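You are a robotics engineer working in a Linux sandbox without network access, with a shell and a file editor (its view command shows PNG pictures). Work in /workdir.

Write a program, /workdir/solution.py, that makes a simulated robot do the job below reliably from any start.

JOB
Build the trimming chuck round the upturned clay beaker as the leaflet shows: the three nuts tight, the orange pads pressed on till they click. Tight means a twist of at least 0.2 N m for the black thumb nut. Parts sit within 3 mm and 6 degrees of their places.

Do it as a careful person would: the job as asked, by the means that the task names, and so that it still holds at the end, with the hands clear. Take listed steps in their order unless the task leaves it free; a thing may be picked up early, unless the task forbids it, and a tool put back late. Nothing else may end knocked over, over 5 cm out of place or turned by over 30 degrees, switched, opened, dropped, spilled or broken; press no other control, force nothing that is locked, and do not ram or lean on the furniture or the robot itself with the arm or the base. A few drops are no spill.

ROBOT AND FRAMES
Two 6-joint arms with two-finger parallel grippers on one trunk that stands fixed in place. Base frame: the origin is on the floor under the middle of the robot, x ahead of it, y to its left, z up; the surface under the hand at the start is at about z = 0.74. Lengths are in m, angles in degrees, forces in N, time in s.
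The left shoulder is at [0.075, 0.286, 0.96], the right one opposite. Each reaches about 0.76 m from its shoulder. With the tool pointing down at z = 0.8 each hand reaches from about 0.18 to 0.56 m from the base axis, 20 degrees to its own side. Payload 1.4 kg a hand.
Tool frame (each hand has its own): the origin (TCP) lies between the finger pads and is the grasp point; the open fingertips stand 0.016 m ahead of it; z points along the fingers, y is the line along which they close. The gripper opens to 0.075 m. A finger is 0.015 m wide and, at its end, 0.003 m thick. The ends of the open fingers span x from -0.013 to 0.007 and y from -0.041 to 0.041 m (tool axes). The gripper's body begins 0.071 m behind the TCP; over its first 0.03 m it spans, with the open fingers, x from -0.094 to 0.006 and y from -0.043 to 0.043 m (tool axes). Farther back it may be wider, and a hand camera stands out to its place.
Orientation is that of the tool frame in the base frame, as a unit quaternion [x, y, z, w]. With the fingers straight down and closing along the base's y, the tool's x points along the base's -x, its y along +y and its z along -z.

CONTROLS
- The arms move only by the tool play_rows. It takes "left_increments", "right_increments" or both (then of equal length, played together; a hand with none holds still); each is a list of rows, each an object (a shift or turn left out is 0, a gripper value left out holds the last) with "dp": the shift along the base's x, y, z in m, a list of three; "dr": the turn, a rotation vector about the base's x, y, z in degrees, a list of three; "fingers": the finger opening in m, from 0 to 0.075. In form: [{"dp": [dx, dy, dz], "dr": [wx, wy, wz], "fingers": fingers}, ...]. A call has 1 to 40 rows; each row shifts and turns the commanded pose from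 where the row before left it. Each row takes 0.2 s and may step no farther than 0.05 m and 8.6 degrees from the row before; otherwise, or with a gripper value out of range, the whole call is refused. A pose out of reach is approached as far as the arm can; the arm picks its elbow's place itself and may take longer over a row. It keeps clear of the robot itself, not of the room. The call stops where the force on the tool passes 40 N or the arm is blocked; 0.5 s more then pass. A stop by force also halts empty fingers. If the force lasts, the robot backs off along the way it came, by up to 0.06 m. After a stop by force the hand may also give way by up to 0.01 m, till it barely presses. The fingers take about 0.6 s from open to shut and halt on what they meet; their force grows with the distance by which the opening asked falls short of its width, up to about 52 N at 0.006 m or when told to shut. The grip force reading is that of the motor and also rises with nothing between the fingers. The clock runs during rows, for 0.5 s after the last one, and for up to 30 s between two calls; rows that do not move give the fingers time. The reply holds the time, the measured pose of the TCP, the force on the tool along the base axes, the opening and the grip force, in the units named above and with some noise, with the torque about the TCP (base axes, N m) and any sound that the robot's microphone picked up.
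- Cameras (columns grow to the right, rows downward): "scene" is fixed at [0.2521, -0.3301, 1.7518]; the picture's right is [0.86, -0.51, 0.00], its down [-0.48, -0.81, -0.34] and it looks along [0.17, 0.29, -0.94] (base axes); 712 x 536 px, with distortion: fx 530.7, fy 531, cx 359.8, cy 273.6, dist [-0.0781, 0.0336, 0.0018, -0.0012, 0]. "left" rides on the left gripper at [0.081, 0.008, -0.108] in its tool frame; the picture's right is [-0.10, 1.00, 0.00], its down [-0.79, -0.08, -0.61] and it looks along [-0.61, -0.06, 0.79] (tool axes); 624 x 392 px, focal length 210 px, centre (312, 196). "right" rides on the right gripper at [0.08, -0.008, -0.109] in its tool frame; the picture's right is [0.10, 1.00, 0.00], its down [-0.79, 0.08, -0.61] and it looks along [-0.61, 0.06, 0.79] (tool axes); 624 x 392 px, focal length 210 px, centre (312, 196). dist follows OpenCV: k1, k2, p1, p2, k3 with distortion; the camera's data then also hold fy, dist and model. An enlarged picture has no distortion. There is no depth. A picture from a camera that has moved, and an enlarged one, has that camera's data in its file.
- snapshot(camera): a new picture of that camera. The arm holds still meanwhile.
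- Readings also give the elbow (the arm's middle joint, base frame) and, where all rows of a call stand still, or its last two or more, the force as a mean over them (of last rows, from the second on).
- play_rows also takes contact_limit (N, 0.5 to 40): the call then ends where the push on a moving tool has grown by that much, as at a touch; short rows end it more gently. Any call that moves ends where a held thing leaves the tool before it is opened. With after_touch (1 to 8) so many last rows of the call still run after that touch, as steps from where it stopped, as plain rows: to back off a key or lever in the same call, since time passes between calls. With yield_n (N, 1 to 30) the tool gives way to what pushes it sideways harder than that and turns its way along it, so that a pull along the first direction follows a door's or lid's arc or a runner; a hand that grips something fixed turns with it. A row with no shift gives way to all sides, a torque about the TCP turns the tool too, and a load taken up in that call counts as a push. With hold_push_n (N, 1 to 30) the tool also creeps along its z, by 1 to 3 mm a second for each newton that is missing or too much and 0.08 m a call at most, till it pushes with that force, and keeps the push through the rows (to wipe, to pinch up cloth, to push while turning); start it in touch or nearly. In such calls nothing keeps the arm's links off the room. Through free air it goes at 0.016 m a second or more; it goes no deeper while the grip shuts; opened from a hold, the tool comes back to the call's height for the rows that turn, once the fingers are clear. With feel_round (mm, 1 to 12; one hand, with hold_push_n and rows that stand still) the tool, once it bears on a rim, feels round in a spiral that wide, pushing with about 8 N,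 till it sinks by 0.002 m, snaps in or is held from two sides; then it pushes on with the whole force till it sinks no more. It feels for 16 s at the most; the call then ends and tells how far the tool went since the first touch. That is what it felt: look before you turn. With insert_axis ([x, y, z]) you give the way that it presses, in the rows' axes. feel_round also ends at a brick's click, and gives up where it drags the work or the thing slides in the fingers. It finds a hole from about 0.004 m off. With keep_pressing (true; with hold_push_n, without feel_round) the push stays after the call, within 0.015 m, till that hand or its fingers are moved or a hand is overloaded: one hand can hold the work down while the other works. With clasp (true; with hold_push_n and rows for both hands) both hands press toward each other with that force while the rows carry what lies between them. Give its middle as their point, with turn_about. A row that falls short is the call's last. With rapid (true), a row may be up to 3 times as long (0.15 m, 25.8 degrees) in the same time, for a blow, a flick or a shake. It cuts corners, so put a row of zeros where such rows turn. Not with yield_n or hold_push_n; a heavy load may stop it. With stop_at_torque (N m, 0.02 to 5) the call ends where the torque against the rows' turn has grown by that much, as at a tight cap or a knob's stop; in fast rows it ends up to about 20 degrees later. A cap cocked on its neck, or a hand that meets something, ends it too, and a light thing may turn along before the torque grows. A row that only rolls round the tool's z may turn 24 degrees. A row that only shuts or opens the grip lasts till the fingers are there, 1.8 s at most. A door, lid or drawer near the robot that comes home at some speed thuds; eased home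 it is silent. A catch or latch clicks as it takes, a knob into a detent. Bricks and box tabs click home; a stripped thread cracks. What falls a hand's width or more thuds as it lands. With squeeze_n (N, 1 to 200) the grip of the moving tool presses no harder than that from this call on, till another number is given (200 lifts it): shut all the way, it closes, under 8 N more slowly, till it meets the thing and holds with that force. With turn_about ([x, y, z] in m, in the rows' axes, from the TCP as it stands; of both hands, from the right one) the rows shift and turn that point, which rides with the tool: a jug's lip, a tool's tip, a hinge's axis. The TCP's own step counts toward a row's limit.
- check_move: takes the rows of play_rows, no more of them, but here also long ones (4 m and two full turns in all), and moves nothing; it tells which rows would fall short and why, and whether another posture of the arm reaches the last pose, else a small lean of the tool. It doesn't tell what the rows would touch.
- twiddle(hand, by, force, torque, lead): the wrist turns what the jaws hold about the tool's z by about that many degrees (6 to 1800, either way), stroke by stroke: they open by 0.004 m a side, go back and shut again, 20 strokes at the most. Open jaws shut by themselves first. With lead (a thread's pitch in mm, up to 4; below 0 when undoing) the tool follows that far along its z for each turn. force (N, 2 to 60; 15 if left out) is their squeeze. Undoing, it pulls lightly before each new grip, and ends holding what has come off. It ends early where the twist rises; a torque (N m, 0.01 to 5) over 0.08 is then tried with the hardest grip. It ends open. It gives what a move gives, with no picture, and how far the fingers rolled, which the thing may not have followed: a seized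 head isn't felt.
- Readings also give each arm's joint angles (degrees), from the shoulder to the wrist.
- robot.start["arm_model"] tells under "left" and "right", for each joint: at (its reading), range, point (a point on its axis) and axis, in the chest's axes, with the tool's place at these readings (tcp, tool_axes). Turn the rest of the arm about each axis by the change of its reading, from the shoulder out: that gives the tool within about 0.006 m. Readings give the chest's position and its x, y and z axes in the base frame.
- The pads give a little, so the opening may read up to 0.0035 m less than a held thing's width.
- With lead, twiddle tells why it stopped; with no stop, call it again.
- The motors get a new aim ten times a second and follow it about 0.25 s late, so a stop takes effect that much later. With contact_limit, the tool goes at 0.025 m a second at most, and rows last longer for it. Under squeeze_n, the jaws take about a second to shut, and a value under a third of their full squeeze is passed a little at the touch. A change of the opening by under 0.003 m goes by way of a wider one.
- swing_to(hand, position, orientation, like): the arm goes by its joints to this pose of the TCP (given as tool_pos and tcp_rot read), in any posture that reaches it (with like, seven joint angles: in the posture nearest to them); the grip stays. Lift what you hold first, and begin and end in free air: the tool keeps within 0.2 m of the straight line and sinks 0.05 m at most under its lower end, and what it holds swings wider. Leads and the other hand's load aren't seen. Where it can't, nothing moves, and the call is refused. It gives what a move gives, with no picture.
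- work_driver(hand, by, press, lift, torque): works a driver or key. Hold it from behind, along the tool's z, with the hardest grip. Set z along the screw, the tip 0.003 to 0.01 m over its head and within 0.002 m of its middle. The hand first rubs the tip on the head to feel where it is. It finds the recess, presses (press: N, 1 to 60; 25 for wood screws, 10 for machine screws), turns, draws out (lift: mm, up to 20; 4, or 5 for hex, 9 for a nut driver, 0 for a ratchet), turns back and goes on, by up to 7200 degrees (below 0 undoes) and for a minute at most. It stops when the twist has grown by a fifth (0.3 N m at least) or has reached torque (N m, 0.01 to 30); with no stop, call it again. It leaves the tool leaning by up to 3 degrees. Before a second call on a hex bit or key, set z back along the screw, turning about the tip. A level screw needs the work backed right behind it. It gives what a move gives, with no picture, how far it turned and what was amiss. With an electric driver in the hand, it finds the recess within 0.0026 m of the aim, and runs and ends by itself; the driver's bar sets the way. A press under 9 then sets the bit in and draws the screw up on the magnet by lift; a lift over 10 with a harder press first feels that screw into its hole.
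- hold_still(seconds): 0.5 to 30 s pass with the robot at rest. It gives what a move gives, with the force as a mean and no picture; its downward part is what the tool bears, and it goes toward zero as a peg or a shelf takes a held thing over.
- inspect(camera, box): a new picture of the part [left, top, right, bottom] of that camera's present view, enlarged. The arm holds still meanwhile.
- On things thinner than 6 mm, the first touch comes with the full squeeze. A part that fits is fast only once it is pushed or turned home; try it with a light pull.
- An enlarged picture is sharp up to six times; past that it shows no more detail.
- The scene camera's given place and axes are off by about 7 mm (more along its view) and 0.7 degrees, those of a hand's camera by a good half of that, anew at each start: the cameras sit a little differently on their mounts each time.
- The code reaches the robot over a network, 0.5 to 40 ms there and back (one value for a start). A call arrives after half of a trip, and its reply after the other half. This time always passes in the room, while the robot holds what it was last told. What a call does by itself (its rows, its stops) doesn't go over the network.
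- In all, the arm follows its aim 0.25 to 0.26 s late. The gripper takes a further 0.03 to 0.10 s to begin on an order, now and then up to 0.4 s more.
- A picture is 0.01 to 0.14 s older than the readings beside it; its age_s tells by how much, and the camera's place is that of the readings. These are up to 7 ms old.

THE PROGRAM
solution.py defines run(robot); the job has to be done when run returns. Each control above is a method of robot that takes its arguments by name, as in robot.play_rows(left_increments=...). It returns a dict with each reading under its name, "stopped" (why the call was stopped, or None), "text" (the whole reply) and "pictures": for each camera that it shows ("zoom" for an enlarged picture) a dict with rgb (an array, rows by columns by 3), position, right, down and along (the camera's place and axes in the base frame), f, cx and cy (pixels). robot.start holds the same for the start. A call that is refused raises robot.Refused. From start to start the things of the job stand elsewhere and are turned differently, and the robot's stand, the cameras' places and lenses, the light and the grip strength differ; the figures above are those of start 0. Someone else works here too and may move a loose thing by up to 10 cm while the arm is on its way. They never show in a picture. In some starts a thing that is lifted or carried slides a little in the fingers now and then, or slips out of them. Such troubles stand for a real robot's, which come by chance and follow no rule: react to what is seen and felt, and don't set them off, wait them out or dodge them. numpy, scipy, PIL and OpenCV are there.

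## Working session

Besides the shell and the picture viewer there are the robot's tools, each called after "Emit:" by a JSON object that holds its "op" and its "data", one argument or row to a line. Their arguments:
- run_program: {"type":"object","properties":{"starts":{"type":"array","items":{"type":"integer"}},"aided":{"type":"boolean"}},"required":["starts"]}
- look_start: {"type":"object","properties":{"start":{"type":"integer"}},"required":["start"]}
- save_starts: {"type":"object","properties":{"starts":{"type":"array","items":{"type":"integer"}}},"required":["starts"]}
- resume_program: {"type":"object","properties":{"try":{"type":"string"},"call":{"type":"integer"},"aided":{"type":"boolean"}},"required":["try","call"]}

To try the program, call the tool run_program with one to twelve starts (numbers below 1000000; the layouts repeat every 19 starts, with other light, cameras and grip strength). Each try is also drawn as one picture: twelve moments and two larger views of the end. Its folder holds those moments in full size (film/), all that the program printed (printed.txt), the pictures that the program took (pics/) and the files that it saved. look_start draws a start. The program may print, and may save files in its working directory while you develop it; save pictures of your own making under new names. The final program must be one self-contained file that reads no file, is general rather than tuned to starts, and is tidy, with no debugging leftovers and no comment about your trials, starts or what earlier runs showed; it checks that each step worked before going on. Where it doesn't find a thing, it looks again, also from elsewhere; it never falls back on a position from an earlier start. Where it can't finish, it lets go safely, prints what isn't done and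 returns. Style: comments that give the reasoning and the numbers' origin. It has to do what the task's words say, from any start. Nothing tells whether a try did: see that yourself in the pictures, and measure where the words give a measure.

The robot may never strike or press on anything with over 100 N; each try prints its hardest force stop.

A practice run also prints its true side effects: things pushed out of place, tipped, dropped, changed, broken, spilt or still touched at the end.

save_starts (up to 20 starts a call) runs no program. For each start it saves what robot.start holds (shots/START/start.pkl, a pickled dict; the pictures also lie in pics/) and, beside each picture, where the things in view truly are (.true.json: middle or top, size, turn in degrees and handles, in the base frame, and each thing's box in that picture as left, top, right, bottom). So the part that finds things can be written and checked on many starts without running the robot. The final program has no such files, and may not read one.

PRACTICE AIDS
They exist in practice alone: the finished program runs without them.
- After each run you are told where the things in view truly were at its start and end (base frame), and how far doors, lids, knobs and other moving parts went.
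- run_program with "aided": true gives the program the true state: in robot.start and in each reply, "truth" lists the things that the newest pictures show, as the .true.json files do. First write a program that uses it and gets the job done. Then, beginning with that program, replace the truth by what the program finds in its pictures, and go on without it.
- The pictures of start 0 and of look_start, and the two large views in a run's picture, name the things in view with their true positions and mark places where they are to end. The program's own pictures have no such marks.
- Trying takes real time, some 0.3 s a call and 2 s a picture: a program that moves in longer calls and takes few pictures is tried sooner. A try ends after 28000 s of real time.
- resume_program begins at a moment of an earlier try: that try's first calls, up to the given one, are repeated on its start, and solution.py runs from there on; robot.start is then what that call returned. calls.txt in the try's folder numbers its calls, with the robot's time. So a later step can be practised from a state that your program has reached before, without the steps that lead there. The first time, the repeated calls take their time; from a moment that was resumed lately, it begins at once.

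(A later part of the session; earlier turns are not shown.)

View /workdir/tmp/leaf.png

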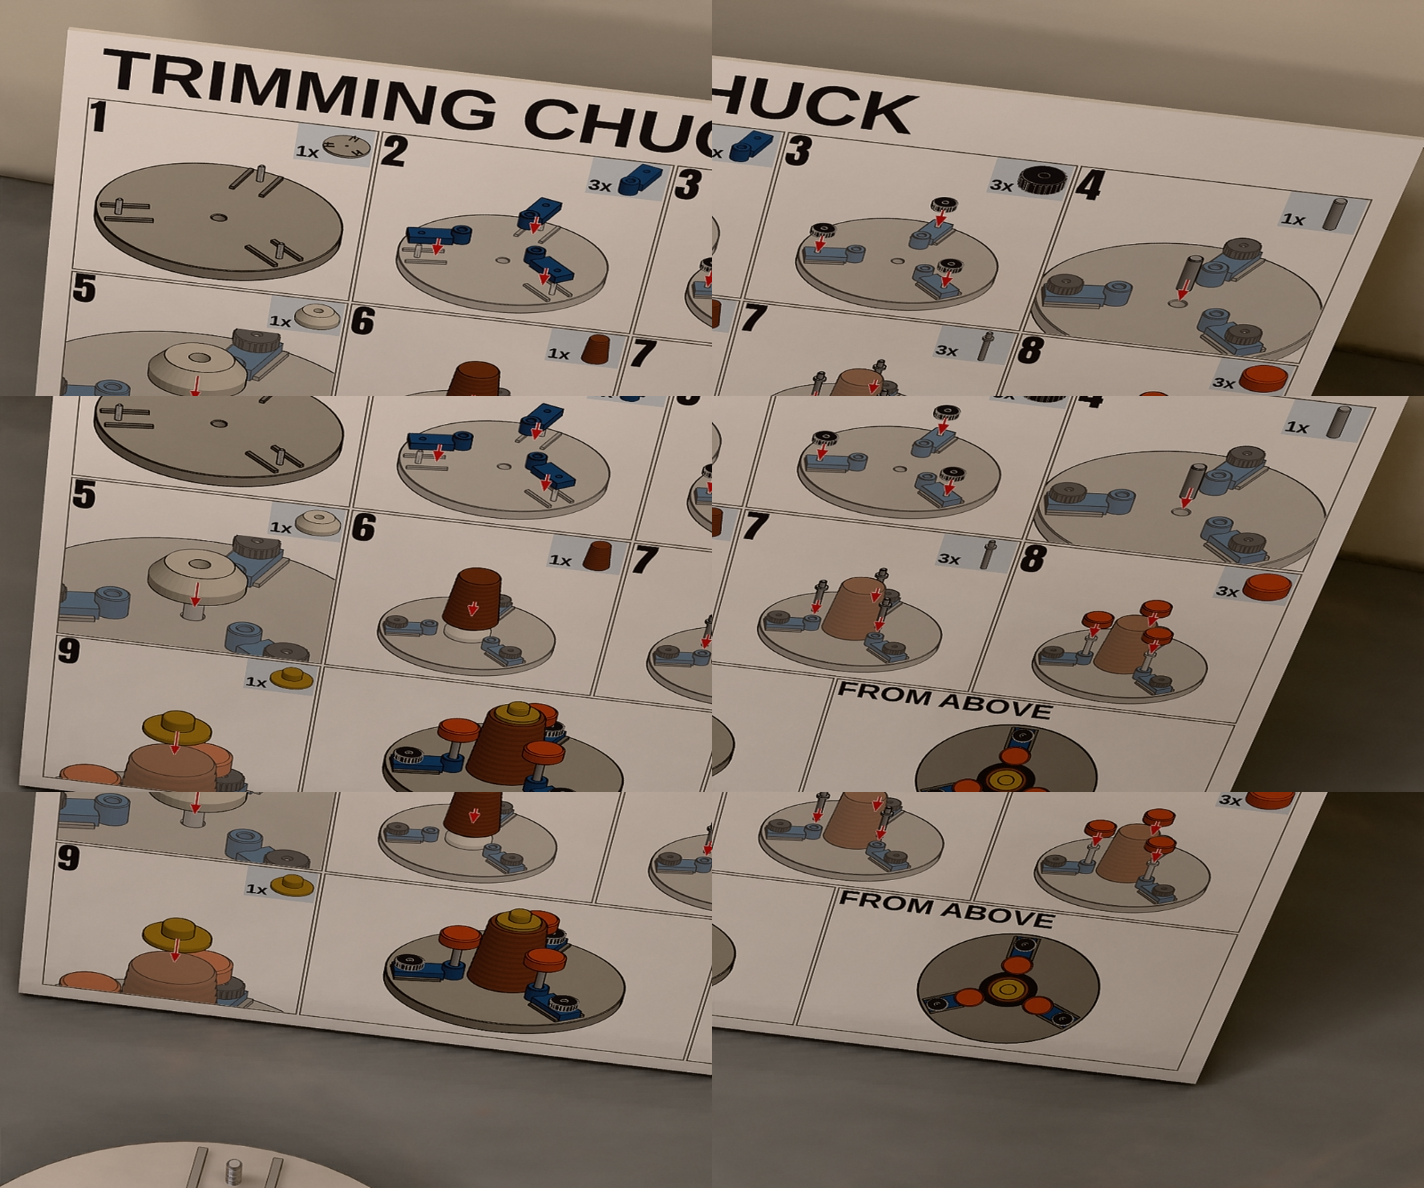

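View /workdir/runs/003_start3/pics/008_zoom.png

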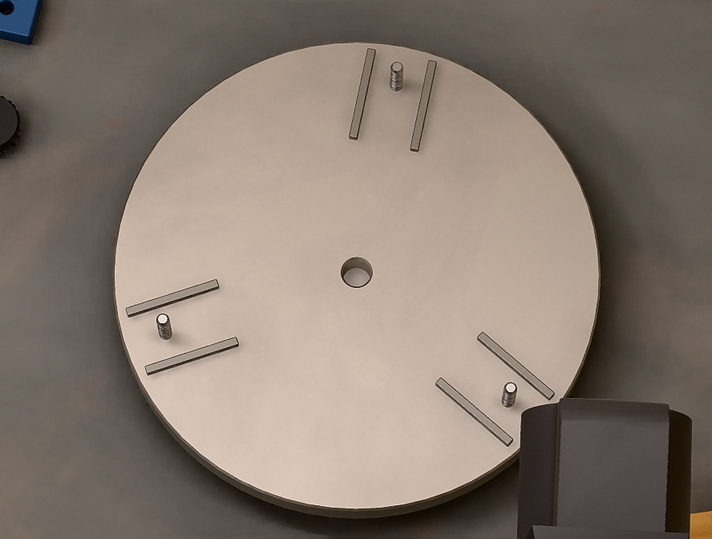

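```bash
cd /workdir; python3 -c "
import json,pickle,numpy as np
for i in range(19):
    T={}
    for c in ('scene','left','right'):
        for t in json.load(open(f'shots/{i}/pics/000_{c}.true.json'))['things']:
            T[(t['name'],tuple(t['centre']))]=t
    s=pickle.load(open(f'shots/{i}/start.pkl','rb'))
    p=s['pictures']['scene']
    print('==',i,len(T),'cam',p['position'],p['f'],'L',s['left_tool_pos'],'R',s['right_tool_pos'],s['chest position'])
    by={}
    for (n,c),t in T.items(): by.setdefault(n,[]).append(t)
    print('  '+' | '.join(n.split()[-1]+' '+' '.join('(%.2f,%.2f%s)'%(t['centre'][0],t['centre'][1],',%d'%t['yaw'] if n.split()[-1] in('plate','slider') else '') for t in ts) for n,ts in sorted(by.items())))
    print('  ',set((t['name'].split()[-1],tuple(t['size']),tuple(t['foot_top_z'])) for t in T.values())-(S0 if i else set()))
    if i==0: S0=set((t['name'].split()[-1],tuple(t['size']),tuple(t['foot_top_z'])) for t in T.values())
"
```

```text
== 0 16 cam [ 0.2521 -0.3301  1.7518] 530.7 L [0.2647, 0.0696, 1.0015] R [0.3132, -0.2405, 0.9718] [-0.0, 0.0, 0.9601]
  nut (0.47,0.05) (0.65,0.13) (0.37,-0.05) | pin (0.60,-0.26) | cone (0.52,-0.39) | pad (0.56,0.19) (0.28,-0.06) | plate (0.51,-0.12,-90) | rod (0.42,-0.35) (0.42,-0.39) (0.43,-0.44) | slider (0.68,-0.15,-37) (0.54,0.11,-133) (0.38,0.21,5) | beaker (0.29,-0.29) | spinner (0.66,-0.30)
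   {('cone', (0.059, 0.059, 0.024), (0.74, 0.764)), ('slider', (0.066, 0.024, 0.022), (0.74, 0.762)), ('pin', (0.012, 0.012, 0.046), (0.74, 0.786)), ('nut', (0.027, 0.027, 0.014), (0.74, 0.754)), ('beaker', (0.071, 0.071, 0.105), (0.74, 0.845)), ('rod', (0.015, 0.015, 0.072), (0.745, 0.817)), ('plate', (0.224, 0.224, 0.06), (0.74, 0.8)), ('pad', (0.038, 0.038, 0.018), (0.74, 0.758)), ('spinner', (0.042, 0.042, 0.019), (0.74, 0.759))}
== 1 16 cam [ 0.3159 -0.3606  1.8584] 510.2 L [0.2937, 0.4098, 0.9692] R [0.2173, -0.5082, 0.9716] [-0.0, -0.0001, 0.9598]
  nut (0.69,0.06) (0.39,-0.08) (0.45,0.12) | pin (0.55,-0.29) | cone (0.39,-0.30) | pad (0.73,-0.21) (0.32,0.16) | plate (0.57,-0.10,-89) | rod (0.47,-0.32) (0.47,-0.36) (0.47,-0.41) | slider (0.36,0.00,71) (0.64,0.16,60) (0.48,0.23,116) | beaker (0.46,-0.53) | spinner (0.74,-0.33)
   set()
== 2 16 cam [0.2258 0.2536 1.7782] 477.4 L [0.29, 0.4162, 0.9704] R [0.3567, -0.2935, 0.9728] [0.0002, 0.0001, 0.9602]
  nut (0.30,-0.12) (0.30,0.23) (0.28,-0.01) | pin (0.46,-0.28) | cone (0.39,-0.13) | pad (0.43,0.19) (0.54,0.23) | plate (0.58,-0.12,-85) | rod (0.36,-0.30) (0.36,-0.35) (0.37,-0.39) | slider (0.39,0.05,-25) (0.71,0.23,-21) (0.40,0.13,-2) | beaker (0.53,-0.45) | spinner (0.55,-0.36)
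   set()
== 3 16 cam [ 0.1578 -0.2113  2.17  ] 617.6 L [0.2644, 0.0663, 1.0111] R [0.3093, -0.2436, 0.9716] [0.0001, 0.0, 0.96]
  nut (0.38,-0.25) (0.32,-0.02) (0.61,0.08) | pin (0.40,-0.16) | cone (0.65,-0.34) | pad (0.53,0.18) (0.39,-0.09) | plate (0.57,-0.11,-87) | rod (0.49,-0.31) (0.51,-0.35) (0.52,-0.39) | slider (0.27,-0.04,-79) (0.66,0.11,-89) (0.29,0.06,145) | beaker (0.28,-0.36) | spinner (0.62,-0.44)
   set()
== 4 16 cam [ 0.1469 -0.1355  2.2176] 656.9 L [0.295, 0.4045, 0.9702] R [0.2756, -0.1888, 1.0206] [0.0001, 0.0001, 0.9599]
  nut (0.45,0.12) (0.60,-0.00) (0.42,0.03) | pin (0.26,-0.39) | cone (0.59,-0.43) | pad (0.59,0.18) (0.40,0.24) | plate (0.43,-0.16,-175) | rod (0.44,-0.37) (0.44,-0.41) (0.44,-0.46) | slider (0.33,0.02,161) (0.69,-0.07,-79) (0.62,0.07,49) | beaker (0.61,-0.54) | spinner (0.62,-0.21)
   set()
== 5 16 cam [0.2305 0.0769 1.8541] 509.8 L [0.2902, 0.4142, 0.9691] R [0.3589, -0.2942, 0.9718] [-0.0001, 0.0001, 0.96]
  nut (0.67,-0.04) (0.37,-0.02) (0.56,0.12) | pin (0.47,-0.38) | cone (0.54,-0.28) | pad (0.62,0.13) (0.61,0.22) | plate (0.51,-0.12,-90) | rod (0.38,-0.35) (0.36,-0.39) (0.33,-0.42) | slider (0.48,0.06,-107) (0.40,0.18,-179) (0.28,-0.04,143) | beaker (0.59,-0.40) | spinner (0.32,-0.14)
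   set()
== 6 16 cam [0.069  0.1376 1.8458] 568.2 L [0.2984, 0.398, 0.9708] R [0.3319, -0.305, 0.9727] [0.0001, -0.0, 0.9599]
  nut (0.33,0.04) (0.40,-0.09) (0.56,0.03) | pin (0.54,-0.35) | cone (0.41,-0.18) | pad (0.64,0.02) (0.68,0.17) | plate (0.58,-0.16,4) | rod (0.30,-0.24) (0.29,-0.28) (0.28,-0.33) | slider (0.35,0.12,89) (0.57,0.11,116) (0.28,-0.07,-4) | beaker (0.40,-0.42) | spinner (0.50,-0.59)
   set()
== 7 16 cam [ 0.1492 -0.1314  1.8759] 529.8 L [0.2945, 0.4043, 0.9701] R [0.3105, -0.2434, 1.0043] [-0.0001, 0.0001, 0.96]
  nut (0.33,-0.07) (0.31,-0.18) (0.59,0.15) | pin (0.35,-0.29) | cone (0.42,-0.59) | pad (0.62,0.07) (0.66,0.16) | plate (0.51,-0.17,-90) | rod (0.48,-0.43) (0.47,-0.47) (0.45,-0.51) | slider (0.49,0.12,92) (0.68,-0.27,-78) (0.45,0.03,141) | beaker (0.33,-0.42) | spinner (0.67,-0.39)
   set()
== 8 16 cam [ 0.3012 -0.0643  1.8242] 515.7 L [0.29, 0.4158, 0.9687] R [0.3063, -0.2487, 0.9927] [-0.0001, 0.0001, 0.96]
  nut (0.66,-0.24) (0.50,0.22) (0.29,0.08) | pin (0.59,-0.42) | cone (0.52,-0.39) | pad (0.53,0.06) (0.57,0.14) | plate (0.50,-0.14,-90) | rod (0.42,-0.36) (0.42,-0.40) (0.41,-0.45) | slider (0.71,0.11,-122) (0.32,-0.07,36) (0.43,0.11,-21) | beaker (0.65,-0.34) | spinner (0.31,-0.30)
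   set()
== 9 16 cam [ 0.1739 -0.206   1.8452] 515.2 L [0.2952, 0.405, 0.9682] R [0.3203, -0.231, 0.9717] [-0.0001, -0.0002, 0.9598]
  nut (0.40,0.14) (0.39,0.21) (0.70,0.08) | pin (0.55,-0.32) | cone (0.66,-0.38) | pad (0.62,0.00) (0.67,-0.15) | plate (0.50,-0.17,-96) | rod (0.40,-0.38) (0.39,-0.42) (0.38,-0.47) | slider (0.41,0.07,-10) (0.33,-0.19,-106) (0.53,0.10,152) | beaker (0.54,-0.47) | spinner (0.52,-0.56)
   set()
== 10 16 cam [-0.0487  0.2141  2.248 ] 671.7 L [0.2721, 0.3731, 0.9716] R [0.315, -0.347, 0.9694] [0.0001, -0.0001, 0.9602]
  nut (0.62,0.24) (0.17,0.55) (0.55,0.57) | pin (0.62,0.05) | cone (0.79,0.24) | pad (0.29,0.32) (0.33,0.46) | plate (0.49,0.35,-43) | rod (0.45,0.12) (0.49,0.10) (0.53,0.07) | slider (0.08,0.49,159) (0.35,0.60,121) (0.40,0.50,162) | beaker (0.68,0.14) | spinner (0.68,0.41)
   set()
== 11 16 cam [ 0.076  -0.4569  2.2028] 671.7 L [0.2985, 0.3972, 0.9692] R [0.2868, -0.2715, 1.0332] [0.0, 0.0, 0.9601]
  nut (0.31,-0.05) (0.47,0.01) (0.38,0.01) | pin (0.39,-0.33) | cone (0.33,-0.48) | pad (0.54,0.17) (0.61,0.10) | plate (0.53,-0.16,-93) | rod (0.46,-0.38) (0.45,-0.43) (0.44,-0.47) | slider (0.31,-0.13,-133) (0.51,0.10,101) (0.30,0.05,157) | beaker (0.58,-0.54) | spinner (0.30,-0.27)
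   set()
== 12 16 cam [ 0.3261 -0.3196  1.8183] 455.3 L [0.2682, 0.0526, 0.9717] R [0.3237, -0.2259, 0.9713] [-0.0001, 0.0001, 0.9601]
  nut (0.56,-0.30) (0.43,-0.04) (0.37,0.26) | pin (0.76,-0.36) | cone (0.64,-0.31) | pad (0.43,0.05) (0.63,0.07) | plate (0.59,-0.11,-94) | rod (0.38,-0.25) (0.36,-0.28) (0.34,-0.32) | slider (0.69,0.24,-179) (0.32,0.02,74) (0.35,0.18,112) | beaker (0.42,-0.45) | spinner (0.64,-0.48)
   set()
== 13 16 cam [ 0.0142 -0.1951  2.1534] 671.7 L [0.2857, 0.4211, 0.9684] R [0.3442, -0.1933, 0.9716] [0.0002, 0.0, 0.96]
  nut (0.39,0.06) (0.44,0.03) (0.56,0.15) | pin (0.52,-0.34) | cone (0.32,-0.16) | pad (0.36,-0.06) (0.67,0.06) | plate (0.57,-0.12,-89) | rod (0.47,-0.32) (0.47,-0.36) (0.47,-0.41) | slider (0.27,0.07,-86) (0.65,0.18,53) (0.41,0.15,137) | beaker (0.72,-0.38) | spinner (0.36,-0.43)
   set()
== 14 16 cam [0.1121 0.3357 2.0606] 649.2 L [0.2659, 0.0612, 1.0099] R [0.3139, -0.2385, 1.0322] [0.0001, -0.0, 0.96]
  nut (0.36,-0.07) (0.67,0.04) (0.34,0.16) | pin (0.58,-0.26) | cone (0.52,-0.31) | pad (0.71,0.15) (0.49,0.07) | plate (0.54,-0.11,-91) | rod (0.37,-0.25) (0.37,-0.29) (0.37,-0.34) | slider (0.49,0.15,-178) (0.42,0.03,-1) (0.28,0.07,-170) | beaker (0.54,-0.41) | spinner (0.65,-0.28)
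   set()
== 15 16 cam [ 0.1277 -0.0416  2.1601] 671.7 L [0.3197, 0.0986, 0.9717] R [0.2971, -0.1528, 0.9717] [0.0001, -0.0002, 0.96]
  nut (0.30,-0.02) (0.42,0.05) (0.76,0.17) | pin (0.62,-0.44) | cone (0.55,-0.39) | pad (0.32,-0.11) (0.67,-0.02) | plate (0.51,-0.12,-90) | rod (0.43,-0.31) (0.43,-0.35) (0.43,-0.39) | slider (0.54,0.21,161) (0.57,0.12,37) (0.32,0.15,-45) | beaker (0.28,-0.20) | spinner (0.52,-0.30)
   set()
== 16 16 cam [-0.011  -0.1525  2.1738] 671.7 L [0.3065, 0.3758, 0.9685] R [0.2972, -0.26, 0.9725] [-0.0002, -0.0, 0.9602]
  nut (0.36,-0.28) (0.37,0.15) (0.44,0.01) | pin (0.44,-0.19) | cone (0.32,-0.54) | pad (0.64,0.06) (0.35,-0.14) | plate (0.58,-0.27,88) | rod (0.42,-0.42) (0.42,-0.46) (0.42,-0.51) | slider (0.52,0.02,-107) (0.45,-0.07,130) (0.23,-0.02,-30) | beaker (0.57,-0.49) | spinner (0.33,-0.44)
   set()
== 17 16 cam [ 0.3101 -0.399   1.8205] 565.8 L [0.2849, 0.4237, 0.97] R [0.3105, -0.2447, 1.0221] [0.0, -0.0001, 0.96]
  nut (0.59,0.18) (0.27,0.01) (0.54,0.07) | pin (0.42,-0.14) | cone (0.48,-0.49) | pad (0.62,0.10) (0.62,0.01) | plate (0.62,-0.15,90) | rod (0.47,-0.26) (0.47,-0.31) (0.48,-0.35) | slider (0.37,0.20,143) (0.69,0.02,-73) (0.42,0.01,-90) | beaker (0.31,-0.25) | spinner (0.70,-0.33)
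   set()
== 18 16 cam [ 0.1513 -0.3438  2.1619] 658.6 L [0.3003, 0.3961, 0.9695] R [0.3203, -0.2305, 1.0204] [-0.0, -0.0001, 0.9598]
  nut (0.59,0.20) (0.36,0.17) (0.58,0.03) | pin (0.29,-0.28) | cone (0.75,-0.38) | pad (0.51,0.10) (0.63,0.10) | plate (0.57,-0.12,-87) | rod (0.47,-0.34) (0.47,-0.38) (0.47,-0.42) | slider (0.41,0.25,87) (0.34,0.07,53) (0.41,-0.17,-169) | beaker (0.49,-0.51) | spinner (0.74,-0.05)
   set()
```

View /workdir/tmp/m1.png

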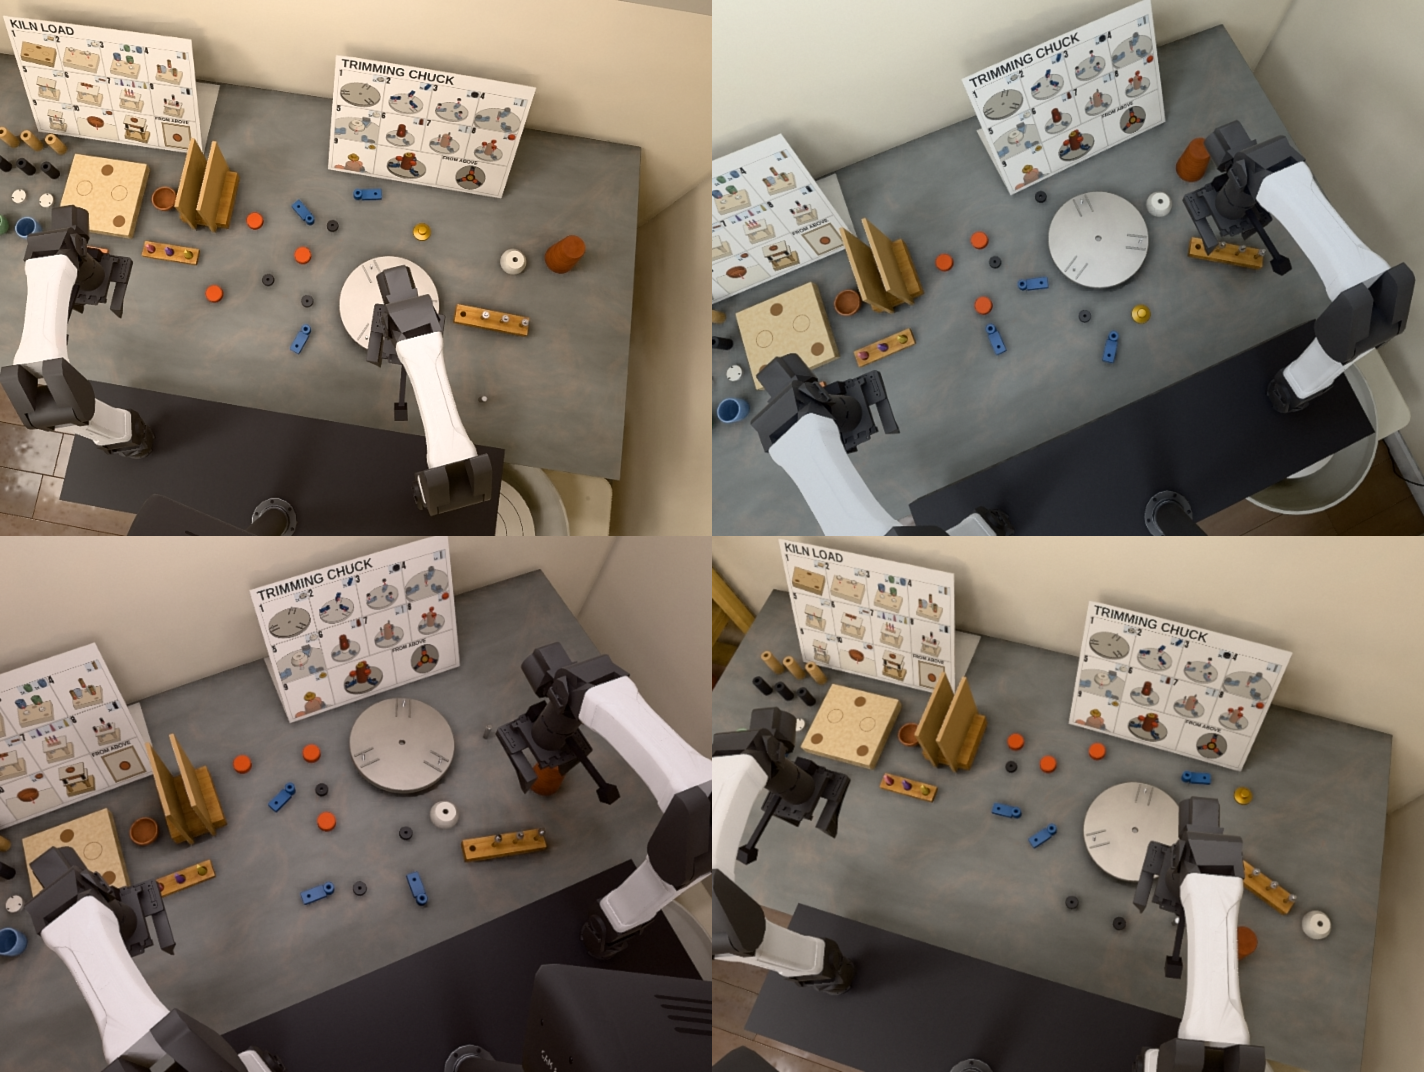

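View /workdir/tmp/m2.png

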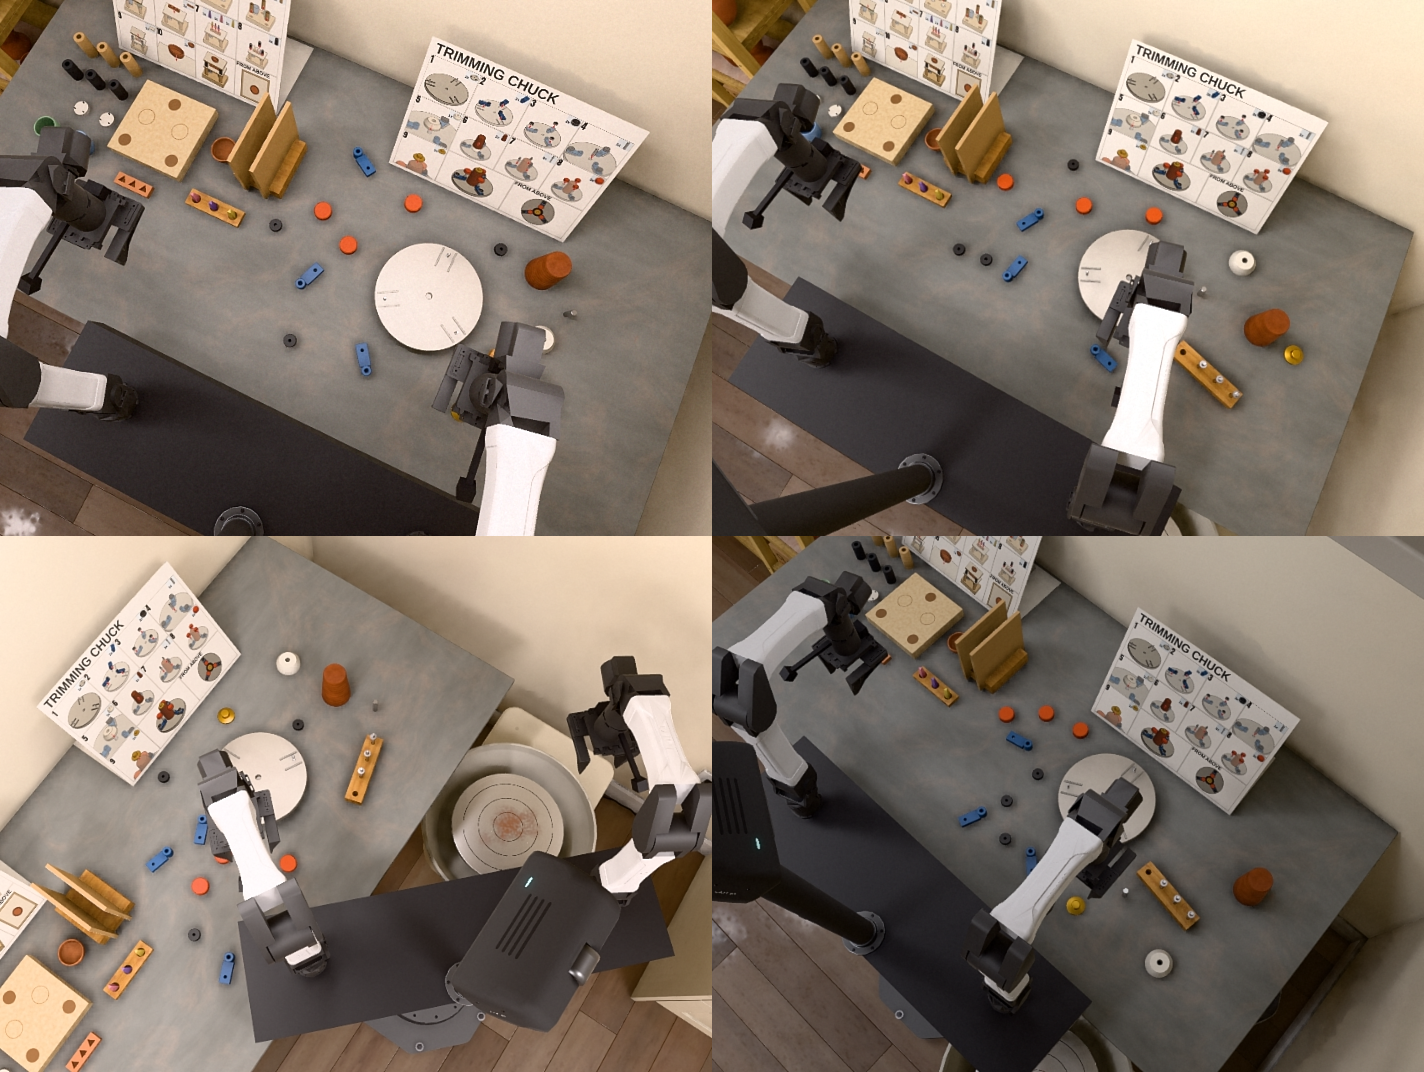

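```bash
cd /workdir; mkdir -p dev; cat > dev/kin0.py <<'E'
import numpy as np, pickle
from scipy.spatial.transform import Rotation as Rot
from scipy.optimize import least_squares
class Arm:
    def __init__(s,m,chest):
        idx=[0,1,3,4,5,6]
        s.at=np.radians(np.array(m['at'])[idx]); s.rng=np.radians(np.array(m['range'])[idx])
        s.pt=np.array(m['point'])[idx]+chest; s.ax=np.array(m['axis'])[idx]; s.ax/=np.linalg.norm(s.ax,axis=1)[:,None]
        s.tcp=np.array(m['tcp'])+chest; s.R=np.array(m['tool_axes']).T
    def fk(s,q):
        p=s.tcp.copy(); R=s.R.copy()
        for i in range(5,-1,-1):
            r=Rot.from_rotvec(s.ax[i]*(q[i]-s.at[i])).as_matrix()
            p=s.pt[i]+r@(p-s.pt[i]); R=r@R
        return p,R
    def ik(s,p,R,q0=None):
        def f(q):
            pp,RR=s.fk(q); return np.r_[pp-p,0.2*Rot.from_matrix(RR@R.T).as_rotvec()]
        r=least_squares(f,s.at if q0 is None else q0,bounds=(s.rng[:,0],s.rng[:,1]))
        return r.x,np.linalg.norm(r.fun)
def down(yaw):
    return Rot.from_euler('z',yaw,degrees=True).as_matrix()@np.diag([-1.,1,-1])
if __name__=='__main__':
    s=pickle.load(open('shots/0/start.pkl','rb'))
    A=Arm(s['arm_model']['right'],np.array(s['chest position']))
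    for z in (0.75,0.8,0.9,0.95):
      for yaw in (0,45,90,115,-90):
        ok=[r for r in np.arange(0.1,0.8,0.01) if A.ik(np.array([0.06+r,-0.3,z]),down(yaw))[1]<1e-4]
        print(z,yaw,round(min(ok),2),round(max(ok),2))
    for tilt in (15,30,45,60):
        R=Rot.from_euler('y',-tilt,degrees=True).as_matrix()@down(0)
        ok=[r for r in np.arange(0.1,0.9,0.01) if A.ik(np.array([0.06+r,-0.3,.75]),R)[1]<1e-4]
        print('tilt',tilt,round(min(ok),2),round(max(ok),2))
    for r in (0.2,0.3,0.4,0.5): print(r,np.degrees(A.ik(np.array([0.06+r,-0.3,.8]),down(0))[0]).round(1))
    s1=pickle.load(open('shots/1/start.pkl','rb'))
    for h in ('left','right'):
        A=Arm(s['arm_model'][h],np.array(s['chest position']))
        for i in range(1,6):
            s1=pickle.load(open(f'shots/{i}/start.pkl','rb'))
            q=np.radians(np.array(s1[h+'_joint angles'])[[0,1,3,4,5,6]])
            print(h,i,((A.fk(q)[0]-s1[h+'_tool_pos'])*1000).round(1), s1[h+'_joint angles'])
E
python3 dev/kin0.py
```

```text
0.75 0 0.1 0.49
0.75 45 0.1 0.5
0.75 90 0.1 0.53
0.75 115 0.11 0.55
0.75 -90 0.1 0.53
0.8 0 0.1 0.48
0.8 45 0.1 0.49
0.8 90 0.1 0.52
0.8 115 0.1 0.54
0.8 -90 0.1 0.52
0.9 0 0.1 0.45
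0.9 45 0.1 0.46
0.9 90 0.1 0.49
0.9 115 0.1 0.51
0.9 -90 0.1 0.49
0.95 0 0.1 0.41
0.95 45 0.1 0.42
0.95 90 0.1 0.45
0.95 115 0.1 0.47
0.95 -90 0.1 0.45
tilt 15 0.12 0.55
tilt 30 0.19 0.61
tilt 45 0.25 0.67
tilt 60 0.33 0.71
0.2 [ -0.   10.2 138.9  30.8  90.   -0. ]
0.3 [ -0.   27.9 113.2  38.9  90.   -0. ]
0.4 [-0.  46.8 80.4 52.8 90.  -0. ]
0.5 [-0.  81.  13.8 83.3 90.  -0. ]
left 1 [-0.2  0.1  0.4] [-21.4, 5.6, 0.0, 101.1, 73.1, 90.4, -21.2]
left 2 [-0.2  0.4  0.2] [-22.8, 5.4, 0.0, 101.1, 73.3, 90.5, -22.6]
left 3 [-0.3  0.1  0.3] [43.1, 15.5, 0.0, 79.8, 84.5, 89.6, 42.9]
left 4 [ 0.2  0.3 -0. ] [-20.3, 5.8, 0.0, 100.8, 73.5, 90.5, -20.2]
left 5 [0.1 0.1 0.2] [-22.4, 5.5, 0.0, 101.3, 73.2, 90.4, -22.3]
right 1 [ 0.2  0.4 -0.2] [-45.6, 3.6, 0.0, 102.9, 73.3, 90.5, -45.6]
right 2 [ 0.3  0.  -0. ] [1.0, 15.0, 0.0, 89.2, 75.7, 89.8, 1.0]
right 3 [-0.3 -0.1 -0.1] [10.8, 6.1, 0.0, 100.2, 74.1, 89.8, 10.6]
right 4 [0.2 0.2 0.3] [23.1, 2.6, 0.0, 92.6, 84.5, 89.8, 23.0]
right 5 [-0.2  0.1  0.1] [0.9, 15.4, 0.0, 88.9, 75.6, 89.8, 0.8]
```

```bash
cd /workdir; cat > solution.py <<'E'
import numpy as np, os, time, pickle
from scipy.spatial.transform import Rotation as Rot
def pose(r,h): return np.array(r[h+'_tool_pos']), Rot.from_quat(r[h+'_tcp_rot']).as_matrix()
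def ori(yaw,pitch):
    return Rot.from_euler('z',yaw,degrees=True).as_matrix()@Rot.from_euler('y',-pitch,degrees=True).as_matrix()@np.diag([-1.,1,-1])
def run(robot):
    print(os.getcwd(), os.listdir('.'), os.path.exists('/workdir/dev/kin0.py'))
    cmd={h:pose(robot.start,h) for h in ('left','right')}
    def go(h,p,R,f=None,**k):
        p=np.array(p,float); p0,R0=cmd[h]
        w=np.degrees(Rot.from_matrix(R@R0.T).as_rotvec())
        n=int(max(1,np.ceil(np.linalg.norm(p-p0)/0.03),np.ceil(np.linalg.norm(w)/8)))
        rows=[{'dp':((p-p0)/n).tolist(),'dr':(w/n).tolist()} for i in range(n)]
        if f is not None: rows[0]['fingers']=f
        t=time.time()
        r=robot.play_rows(**{h+'_increments':rows},**k)
        cmd[h]=(p,R)
        pp,RR=pose(r,h)
        print('go',p,'err',((pp-p)*1000).round(1),np.degrees(Rot.from_matrix(RR@R.T).as_rotvec()).round(2),r['stopped'],r[h+'_ft_force'],r[h+'_joint angles'],list(r.get('pictures',{})),round(time.time()-t,2))
        return r
    r=go('left',[0.25,0.40,1.0],ori(0,0))
    print(r['text']); print(r.keys())
    r=go('right',[0.25,-0.17,0.90],ori(20,0))
    r=go('right',[0.25,-0.17,0.90],ori(20,0))
    r=go('right',[0.25,-0.17,0.90],ori(20,0))
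    r=go('right',[0.33,-0.16,0.80],ori(15,25))
    t=time.time(); s=robot.snapshot(camera='right'); print(time.time()-t, s['text'], s.keys())
    t=time.time(); s=robot.inspect(camera='right',box=[200,100,424,260]); print(time.time()-t, s['text'], s.keys())
    r=go('right',[0.40,-0.14,0.85],ori(15,10))
    s=robot.snapshot(camera='right')
    s=robot.inspect(camera='right',box=[200,100,424,260])
    r=go('right',[0.45,-0.14,0.85],ori(15,10),0.0)
    s=robot.snapshot(camera='right')
    s=robot.inspect(camera='right',box=[260,163,364,229])
    r=go('right',[0.25,-0.3,1.0],ori(0,0),0.075)
    r=go('right',[0.2,-0.5,1.0],ori(-40,0),0.075)
    s=robot.snapshot(camera='scene')
    for c in ((415,290),(367,200),(352,238),(295,327),(494,410),(510,336),(455,435),(362,430)):
        w=60 if c[0]==415 else 40
        s=robot.inspect(camera='scene',box=[c[0]-w,c[1]-w*0.75,c[0]+w,c[1]+w*0.75])
    print(s.get('truth'))
E
```

```text
(no output)
```

Emit:
{"op": "run_program", "data": {
  "starts": [0],
  "aided": true
}}

```text
start 0: the program ran to its end; ended at 14 s after 24 calls; force stops 0; side effects: none; picture: runs/004_start0/film.png
truly, at the start (base frame, m): chuck plate middle [0.513, -0.115, 0.77], turned -90.0 degrees; centre pin middle [0.598, -0.263, 0.763], turned 0.0 degrees; centring cone middle [0.519, -0.387, 0.752], turned 78.0 degrees; leather-hard beaker middle [0.29, -0.29, 0.792], turned 79.0 degrees; trimming spinner middle [0.656, -0.302, 0.749], turned 128.0 degrees; chuck slider middle [0.682, -0.15, 0.751], turned -37.0 degrees; chuck rod middle [0.421, -0.349, 0.781], turned -86.0 degrees; chuck slider middle [0.544, 0.112, 0.751], turned -133.0 degrees; chuck rod middle [0.424, -0.393, 0.781], turned -86.0 degrees; chuck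 slider middle [0.379, 0.211, 0.751], turned 5.0 degrees; chuck rod middle [0.427, -0.437, 0.781], turned -86.0 degrees; black thumb nut middle [0.467, 0.051, 0.747], turned 68.0 degrees; chuck pad middle [0.562, 0.186, 0.749], turned -111.0 degrees; black thumb nut middle [0.645, 0.127, 0.747], turned -64.0 degrees; chuck pad middle [0.276, -0.056, 0.749], turned -100.0 degrees; black thumb nut middle [0.367, -0.05, 0.747], turned 24.0 degrees
truly, at the end (base frame, m): chuck plate middle [0.513, -0.115, 0.77], turned -90.0 degrees; centre pin middle [0.598, -0.263, 0.763], turned 0.0 degrees; centring cone middle [0.519, -0.387, 0.752], turned 78.0 degrees; leather-hard beaker middle [0.29, -0.29, 0.792], turned 79.0 degrees; trimming spinner middle [0.656, -0.302, 0.749], turned 128.0 degrees; chuck slider middle [0.682, -0.15, 0.751], turned -37.0 degrees; chuck rod middle [0.421, -0.349, 0.781], turned -86.0 degrees; chuck slider middle [0.544, 0.112, 0.751], turned -133.0 degrees; chuck rod middle [0.424, -0.393, 0.781], turned -86.0 degrees; chuck slider middle [0.379, 0.211, 0.751], turned 5.0 degrees; chuck rod middle [0.427, -0.437, 0.781], turned -86.0 degrees; black thumb nut middle [0.467, 0.051, 0.747], turned 68.0 degrees; chuck pad middle [0.562, 0.186, 0.749], turned -111.0 degrees; black thumb nut middle [0.645, 0.127, 0.747], turned -64.0 degrees; chuck pad middle [0.276, -0.056, 0.749], turned -100.0 degrees; black thumb nut middle [0.367, -0.05, 0.747], turned 24.0 degrees
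2, 2.2] [0.2, -8.5, 0.0, 108.1, 80.1, 90.1, 0.3] [] 1.7
go [ 0.2 -0.5  1. ] err [-1.   0.1 -2.2] [-0.4  -0.1   0.23] None [-1.3, 2.3, -2.8] [-52.8, 2.8, 0.0, 97.7, 79.2, 90.1, -13.0] [] 1.77
[{'name': 'chuck plate', 'centre': [0.513, -0.115, 0.77], 'size': [0.224, 0.224, 0.06], 'yaw': -90.0, 'tilt': 0, 'foot_top_z': [0.74, 0.8]}, {'name': 'centre pin', 'centre': [0.598, -0.263, 0.763], 'size': [0.012, 0.012, 0.046], 'yaw': 0.0, 'tilt': 0, 'foot_top_z': [0.74, 0.786]}, {'name': 'centring cone', 'centre': [0.519, -0.387, 0.752], 'size': [0.059, 0.059, 0.024], 'yaw': 78.0, 'tilt': 0, 'foot_top_z': [0.74, 0.764]}, {'name': 'leather-hard beaker', 'centre': [0.29, -0.29, 0.792], 'size': [0.071, 0.071, 0.105], 'yaw': 79.0, 'tilt': 0, 'foot_top_z': [0.74, 0.845]}, {'name': 'trimming spinner', 'centre': [0.656, -0.302, 0.749], 'size': [0.042, 0.042, 0.019], 'yaw': 128.0, 'tilt': 0, 'foot_top_z': [0.74, 0.759]}, {'name': 'chuck slider', 'centre': [0.682, -0.15, 0.751], 'size': [0.066, 0.024, 0.022], 'yaw': -37.0, 'tilt': 0, 'foot_top_z': [0.74, 0.762]}, {'name': 'chuck rod', 'centre': [0.421, -0.349, 0.781], 'size': [0.015, 0.015, 0.072], 'yaw': -86.0, 'tilt': 0, 'foot_top_z': [0.745, 0.817]}, {'name': 'chuck slider', 'centre': [0.544, 0.112, 0.751], 'size': [0.066, 0.024, 0.022], 'yaw': -133.0, 'tilt': 0, 'foot_top_z': [0.74, 0.762]}, {'name': 'chuck rod', 'centre': [0.424, -0.393, 0.781], 'size': [0.015, 0.015, 0.072], 'yaw': -86.0, 'tilt': 0, 'foot_top_z': [0.745, 0.817]}, {'name': 'chuck slider', 'centre': [0.379, 0.211, 0.751], 'size': [0.066, 0.024, 0.022], 'yaw': 5.0, 'tilt': 0, 'foot_top_z': [0.74, 0.762]}, {'name': 'chuck rod', 'centre': [0.427, -0.437, 0.781], 'size': [0.015, 0.015, 0.072], 'yaw': -86.0, 'tilt': 0, 'foot_top_z': [0.745, 0.817]}, {'name': 'black thumb nut',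 'centre': [0.467, 0.051, 0.747], 'size': [0.027, 0.027, 0.014], 'yaw': 68.0, 'tilt': 0, 'foot_top_z': [0.74, 0.754]}, {'name': 'chuck pad', 'centre': [0.562, 0.186, 0.749], 'size': [0.038, 0.038, 0.018], 'yaw': -111.0, 'tilt': 0, 'foot_top_z': [0.74, 0.758]}, {'name': 'black thumb nut', 'centre': [0.645, 0.127, 0.747], 'size': [0.027, 0.027, 0.014], 'yaw': -64.0, 'tilt': 0, 'foot_top_z': [0.74, 0.754]}, {'name': 'chuck pad', 'centre': [0.276, -0.056, 0.749], 'size': [0.038, 0.038, 0.018], 'yaw': -100.0, 'tilt': 0, 'foot_top_z': [0.74, 0.758]}, {'name': 'black thumb nut', 'centre': [0.367, -0.05, 0.747], 'size': [0.027, 0.027, 0.014], 'yaw': 24.0, 'tilt': 0, 'foot_top_z': [0.74, 0.754]}]
```

```bash
cd /workdir; cut -c1-600 runs/004_start0/printed.txt | head -50; ls runs/004_start0/pics; cat > dev/mont.py <<'E'
import sys,cv2,numpy as np
out=sys.argv[1]; cols=int(sys.argv[2]); w=int(sys.argv[3])
ims=[cv2.imread(f) for f in sys.argv[4:]]
h=max(int(round(i.shape[0]*w/i.shape[1])) for i in ims)
T=[]
for f,i in zip(sys.argv[4:],ims):
    i=cv2.resize(i,(w,int(round(i.shape[0]*w/i.shape[1]))),interpolation=cv2.INTER_AREA)
    t=np.zeros((h,w,3),np.uint8); t[:i.shape[0]]=i
    cv2.putText(t,f.split('/')[-1][:-4],(3,14),0,0.5,(0,255,255),1); T.append(t)
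while len(T)%cols: T.append(np.zeros((h,w,3),np.uint8))
cv2.imwrite(out,np.vstack([np.hstack(T[i:i+cols]) for i in range(0,len(T),cols)]))
E
cd runs/004_start0/pics; python3 /workdir/dev/mont.py /workdir/tmp/a.png 2 624 00[1-6]*.png; python3 /workdir/dev/mont.py /workdir/tmp/b.png 3 500 00[8-9]*.png 01*.png
```

```text
/workdir/runs/004_start0 ['.link', 'solution.py', 'printed.txt', 'pics'] True
go [0.25 0.4  1.  ] err [ 0.8 -0.1 -1.1] [ 0.34  0.   -0.11] None [-1.7, -1.4, -1.6] [-22.8, -3.7, 0.0, 103.9, 79.7, 90.3, -22.9] [] 1.93
time_s: 3.0
left_tool_pos: [0.2508, 0.3999, 0.9989]
left_tcp_rot: [0.001, 1.0, 0.003, 0.0]
left_ft_force: [-1.7, -1.4, -1.6]
left_ft_torque: [0.04, 0.03, 0.04]
left_gripper_width: 0.075
left_grasp_force: 0.2
left_joint angles: [-22.8, -3.7, 0.0, 103.9, 79.7, 90.3, -22.9]
left_elbow: [0.0631, 0.3011, 1.2231]
right_tool_pos: [0.3133, -0.2404, 0.9718]
right_tcp_rot: [-0.001, 1.0, 0.002, 0.001]
right_ft_force: [-0.4, -0.3, 0.0]
right_ft_torque: [0.0, 0.0, -0.03]
right_gripper_width: 0.075
right_grasp_force: 0.0
right_joint angles: [11.2, 6.6, 0.0, 99.4, 73.8, 89.8, 11.1]
right_elbow: [0.1098, -0.2899, 1.222]
left joints allow a turn about the tool's z of: [100.0, -150.0]
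chest position: [-0.0, 0.0, 0.9601]
chest axes: [[1.0, 0.0, 0.0], [0.0, 1.0, 0.0], [0.0, 0.0, 1.0]]
dict_keys(['stopped', 'text', 'time_s', 'left_tool_pos', 'left_tcp_rot', 'left_ft_force', 'left_ft_torque', 'left_gripper_width', 'left_grasp_force', 'left_joint angles', 'left_elbow', 'right_tool_pos', 'right_tcp_rot', 'right_ft_force', 'right_ft_torque', 'right_gripper_width', 'right_grasp_force', 'right_joint angles', 'right_elbow', "left joints allow a turn about the tool's z of", 'chest position', 'chest axes', 'truth', 'pictures'])
go [ 0.25 -0.17  0.9 ] err [0.5 0.7 1. ] [ 0.36 -0.05  0.04] None [0.1, 0.5, 1.4] [32.0, 3.2, 0.0, 119.6, 57.0, 89.8, 12.0] [] 0.88
go [ 0.25 -0.17  0.9 ] err [0.4 0.6 1. ] [ 0.25 -0.07  0.04] None [0.7, 0.2, 1.8] [32.0, 3.2, 0.0, 119.6, 57.0, 89.8, 12.0] [] 0.47
go [ 0.25 -0.17  0.9 ] err [0.4 0.6 1. ] [ 0.25 -0.07  0.04] None [0.7, 0.3, 1.0] [32.0, 3.2, 0.0, 119.6, 57.0, 89.8, 12.0] [] 0.43
go [ 0.33 -0.16  0.8 ] err [0.7 0.3 1. ] [ 0.05 -0.04  0.19] None [-2.0, -0.9, 1.8] [28.7, 10.8, 0.0, 139.0, 5.7, 95.7, 12.3] [] 1.58
1.734135389328003 taken dict_keys(['stopped', 'text', 'taken', 'truth', 'pictures'])
0.44042181968688965 2.45 times; it has an f, cx and cy of its own dict_keys(['stopped', 'text', '2.45 times; it has an f, cx and cy of its own', 'truth', 'pictures'])
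go [ 0.4  -0.14  0.85] err [-0.9 -1.3 -1.8] [-0.   -0.31 -0.  ] None [-3.6, -1.4, 0.2] [24.8, 27.9, 0.0, 99.4, 42.6, 91.8, 9.7] [] 0.84
go [ 0.45 -0.14  0.85] err [-0.2 -1.1 -1.1] [-0.02 -0.31  0.23] None [-5.4, -1.0, -0.5] [22.0, 37.5, 0.0, 83.8, 48.4, 91.3, 6.7] [] 0.65
go [ 0.25 -0.3   1.  ] err [-0.4  0.9 -0.8] [ 0.   -0.34 -0.11] None [2.5, 0.2, 2.2] [0.2, -8.5, 0.0, 108.1, 80.1, 90.1, 0.3] [] 1.7
go [ 0.2 -0.5  1. ] err [-1.   0.1 -2.2] [-0.4  -0.1   0.23] None [-1.3, 2.3, -2.8] [-52.8, 2.8, 0.0, 97.7, 79.2, 90.1, -13.0] [] 1.77
[{'name': 'chuck plate', 'centre': [0.513, -0.115, 0.77], 'size': [0.224, 0.224, 0.06], 'yaw': -90.0, 'tilt': 0, 'foot_top_z': [0.74, 0.8]}, {'name': 'centre pin', 'centre': [0.598, -0.263, 0.763], 'size': [0.012, 0.012, 0.046], 'yaw': 0.0, 'tilt': 0, 'foot_top_z': [0.74, 0.786]}, {'name': 'centring cone', 'centre': [0.519, -0.387, 0.752], 'size': [0.059, 0.059, 0.024], 'yaw': 78.0, 'tilt': 0, 'foot_top_z': [0.74, 0.764]}, {'name': 'leather-hard beaker', 'centre': [0.29, -0.29, 0.792], 'size': [0.071, 0.071, 0.105], 'yaw': 79.0, 'tilt': 0, 'foot_top_z': [0.74, 0.845]}, {'name': 'trimming spinn
000_left.json
000_left.png
000_right.json
000_right.png
000_scene.json
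000_scene.png
007_right.json
007_right.png
008_zoom.json
008_zoom.png
010_right.json
010_right.png
011_zoom.json
011_zoom.png
013_right.json
013_right.png
014_zoom.json
014_zoom.png
018_scene.json
018_scene.png
019_zoom.json
019_zoom.png
020_zoom.json
020_zoom.png
021_zoom.json
021_zoom.png
022_zoom.json
022_zoom.png
023_zoom.json
023_zoom.png
024_zoom.json
024_zoom.png
025_zoom.json
025_zoom.png
026_zoom.json
026_zoom.png[ WARN:0@0.012] global loadsave.cpp:275 findDecoder imread_('00[1-6]*.png'): can't open/read file: check file path/integrity
Traceback (most recent call last):
  File "/workdir/dev/mont.py", line 4, in <module>
    h=max(int(round(i.shape[0]*w/i.shape[1])) for i in ims)
  File "/workdir/dev/mont.py", line 4, in <genexpr>
    h=max(int(round(i.shape[0]*w/i.shape[1])) for i in ims)
                    ^^^^^^^
AttributeError: 'NoneType' object has no attribute 'shape'
```

View /workdir/tmp/a.png

```text
The path /workdir/tmp/a.png does not exist. Please provide a valid path.
```

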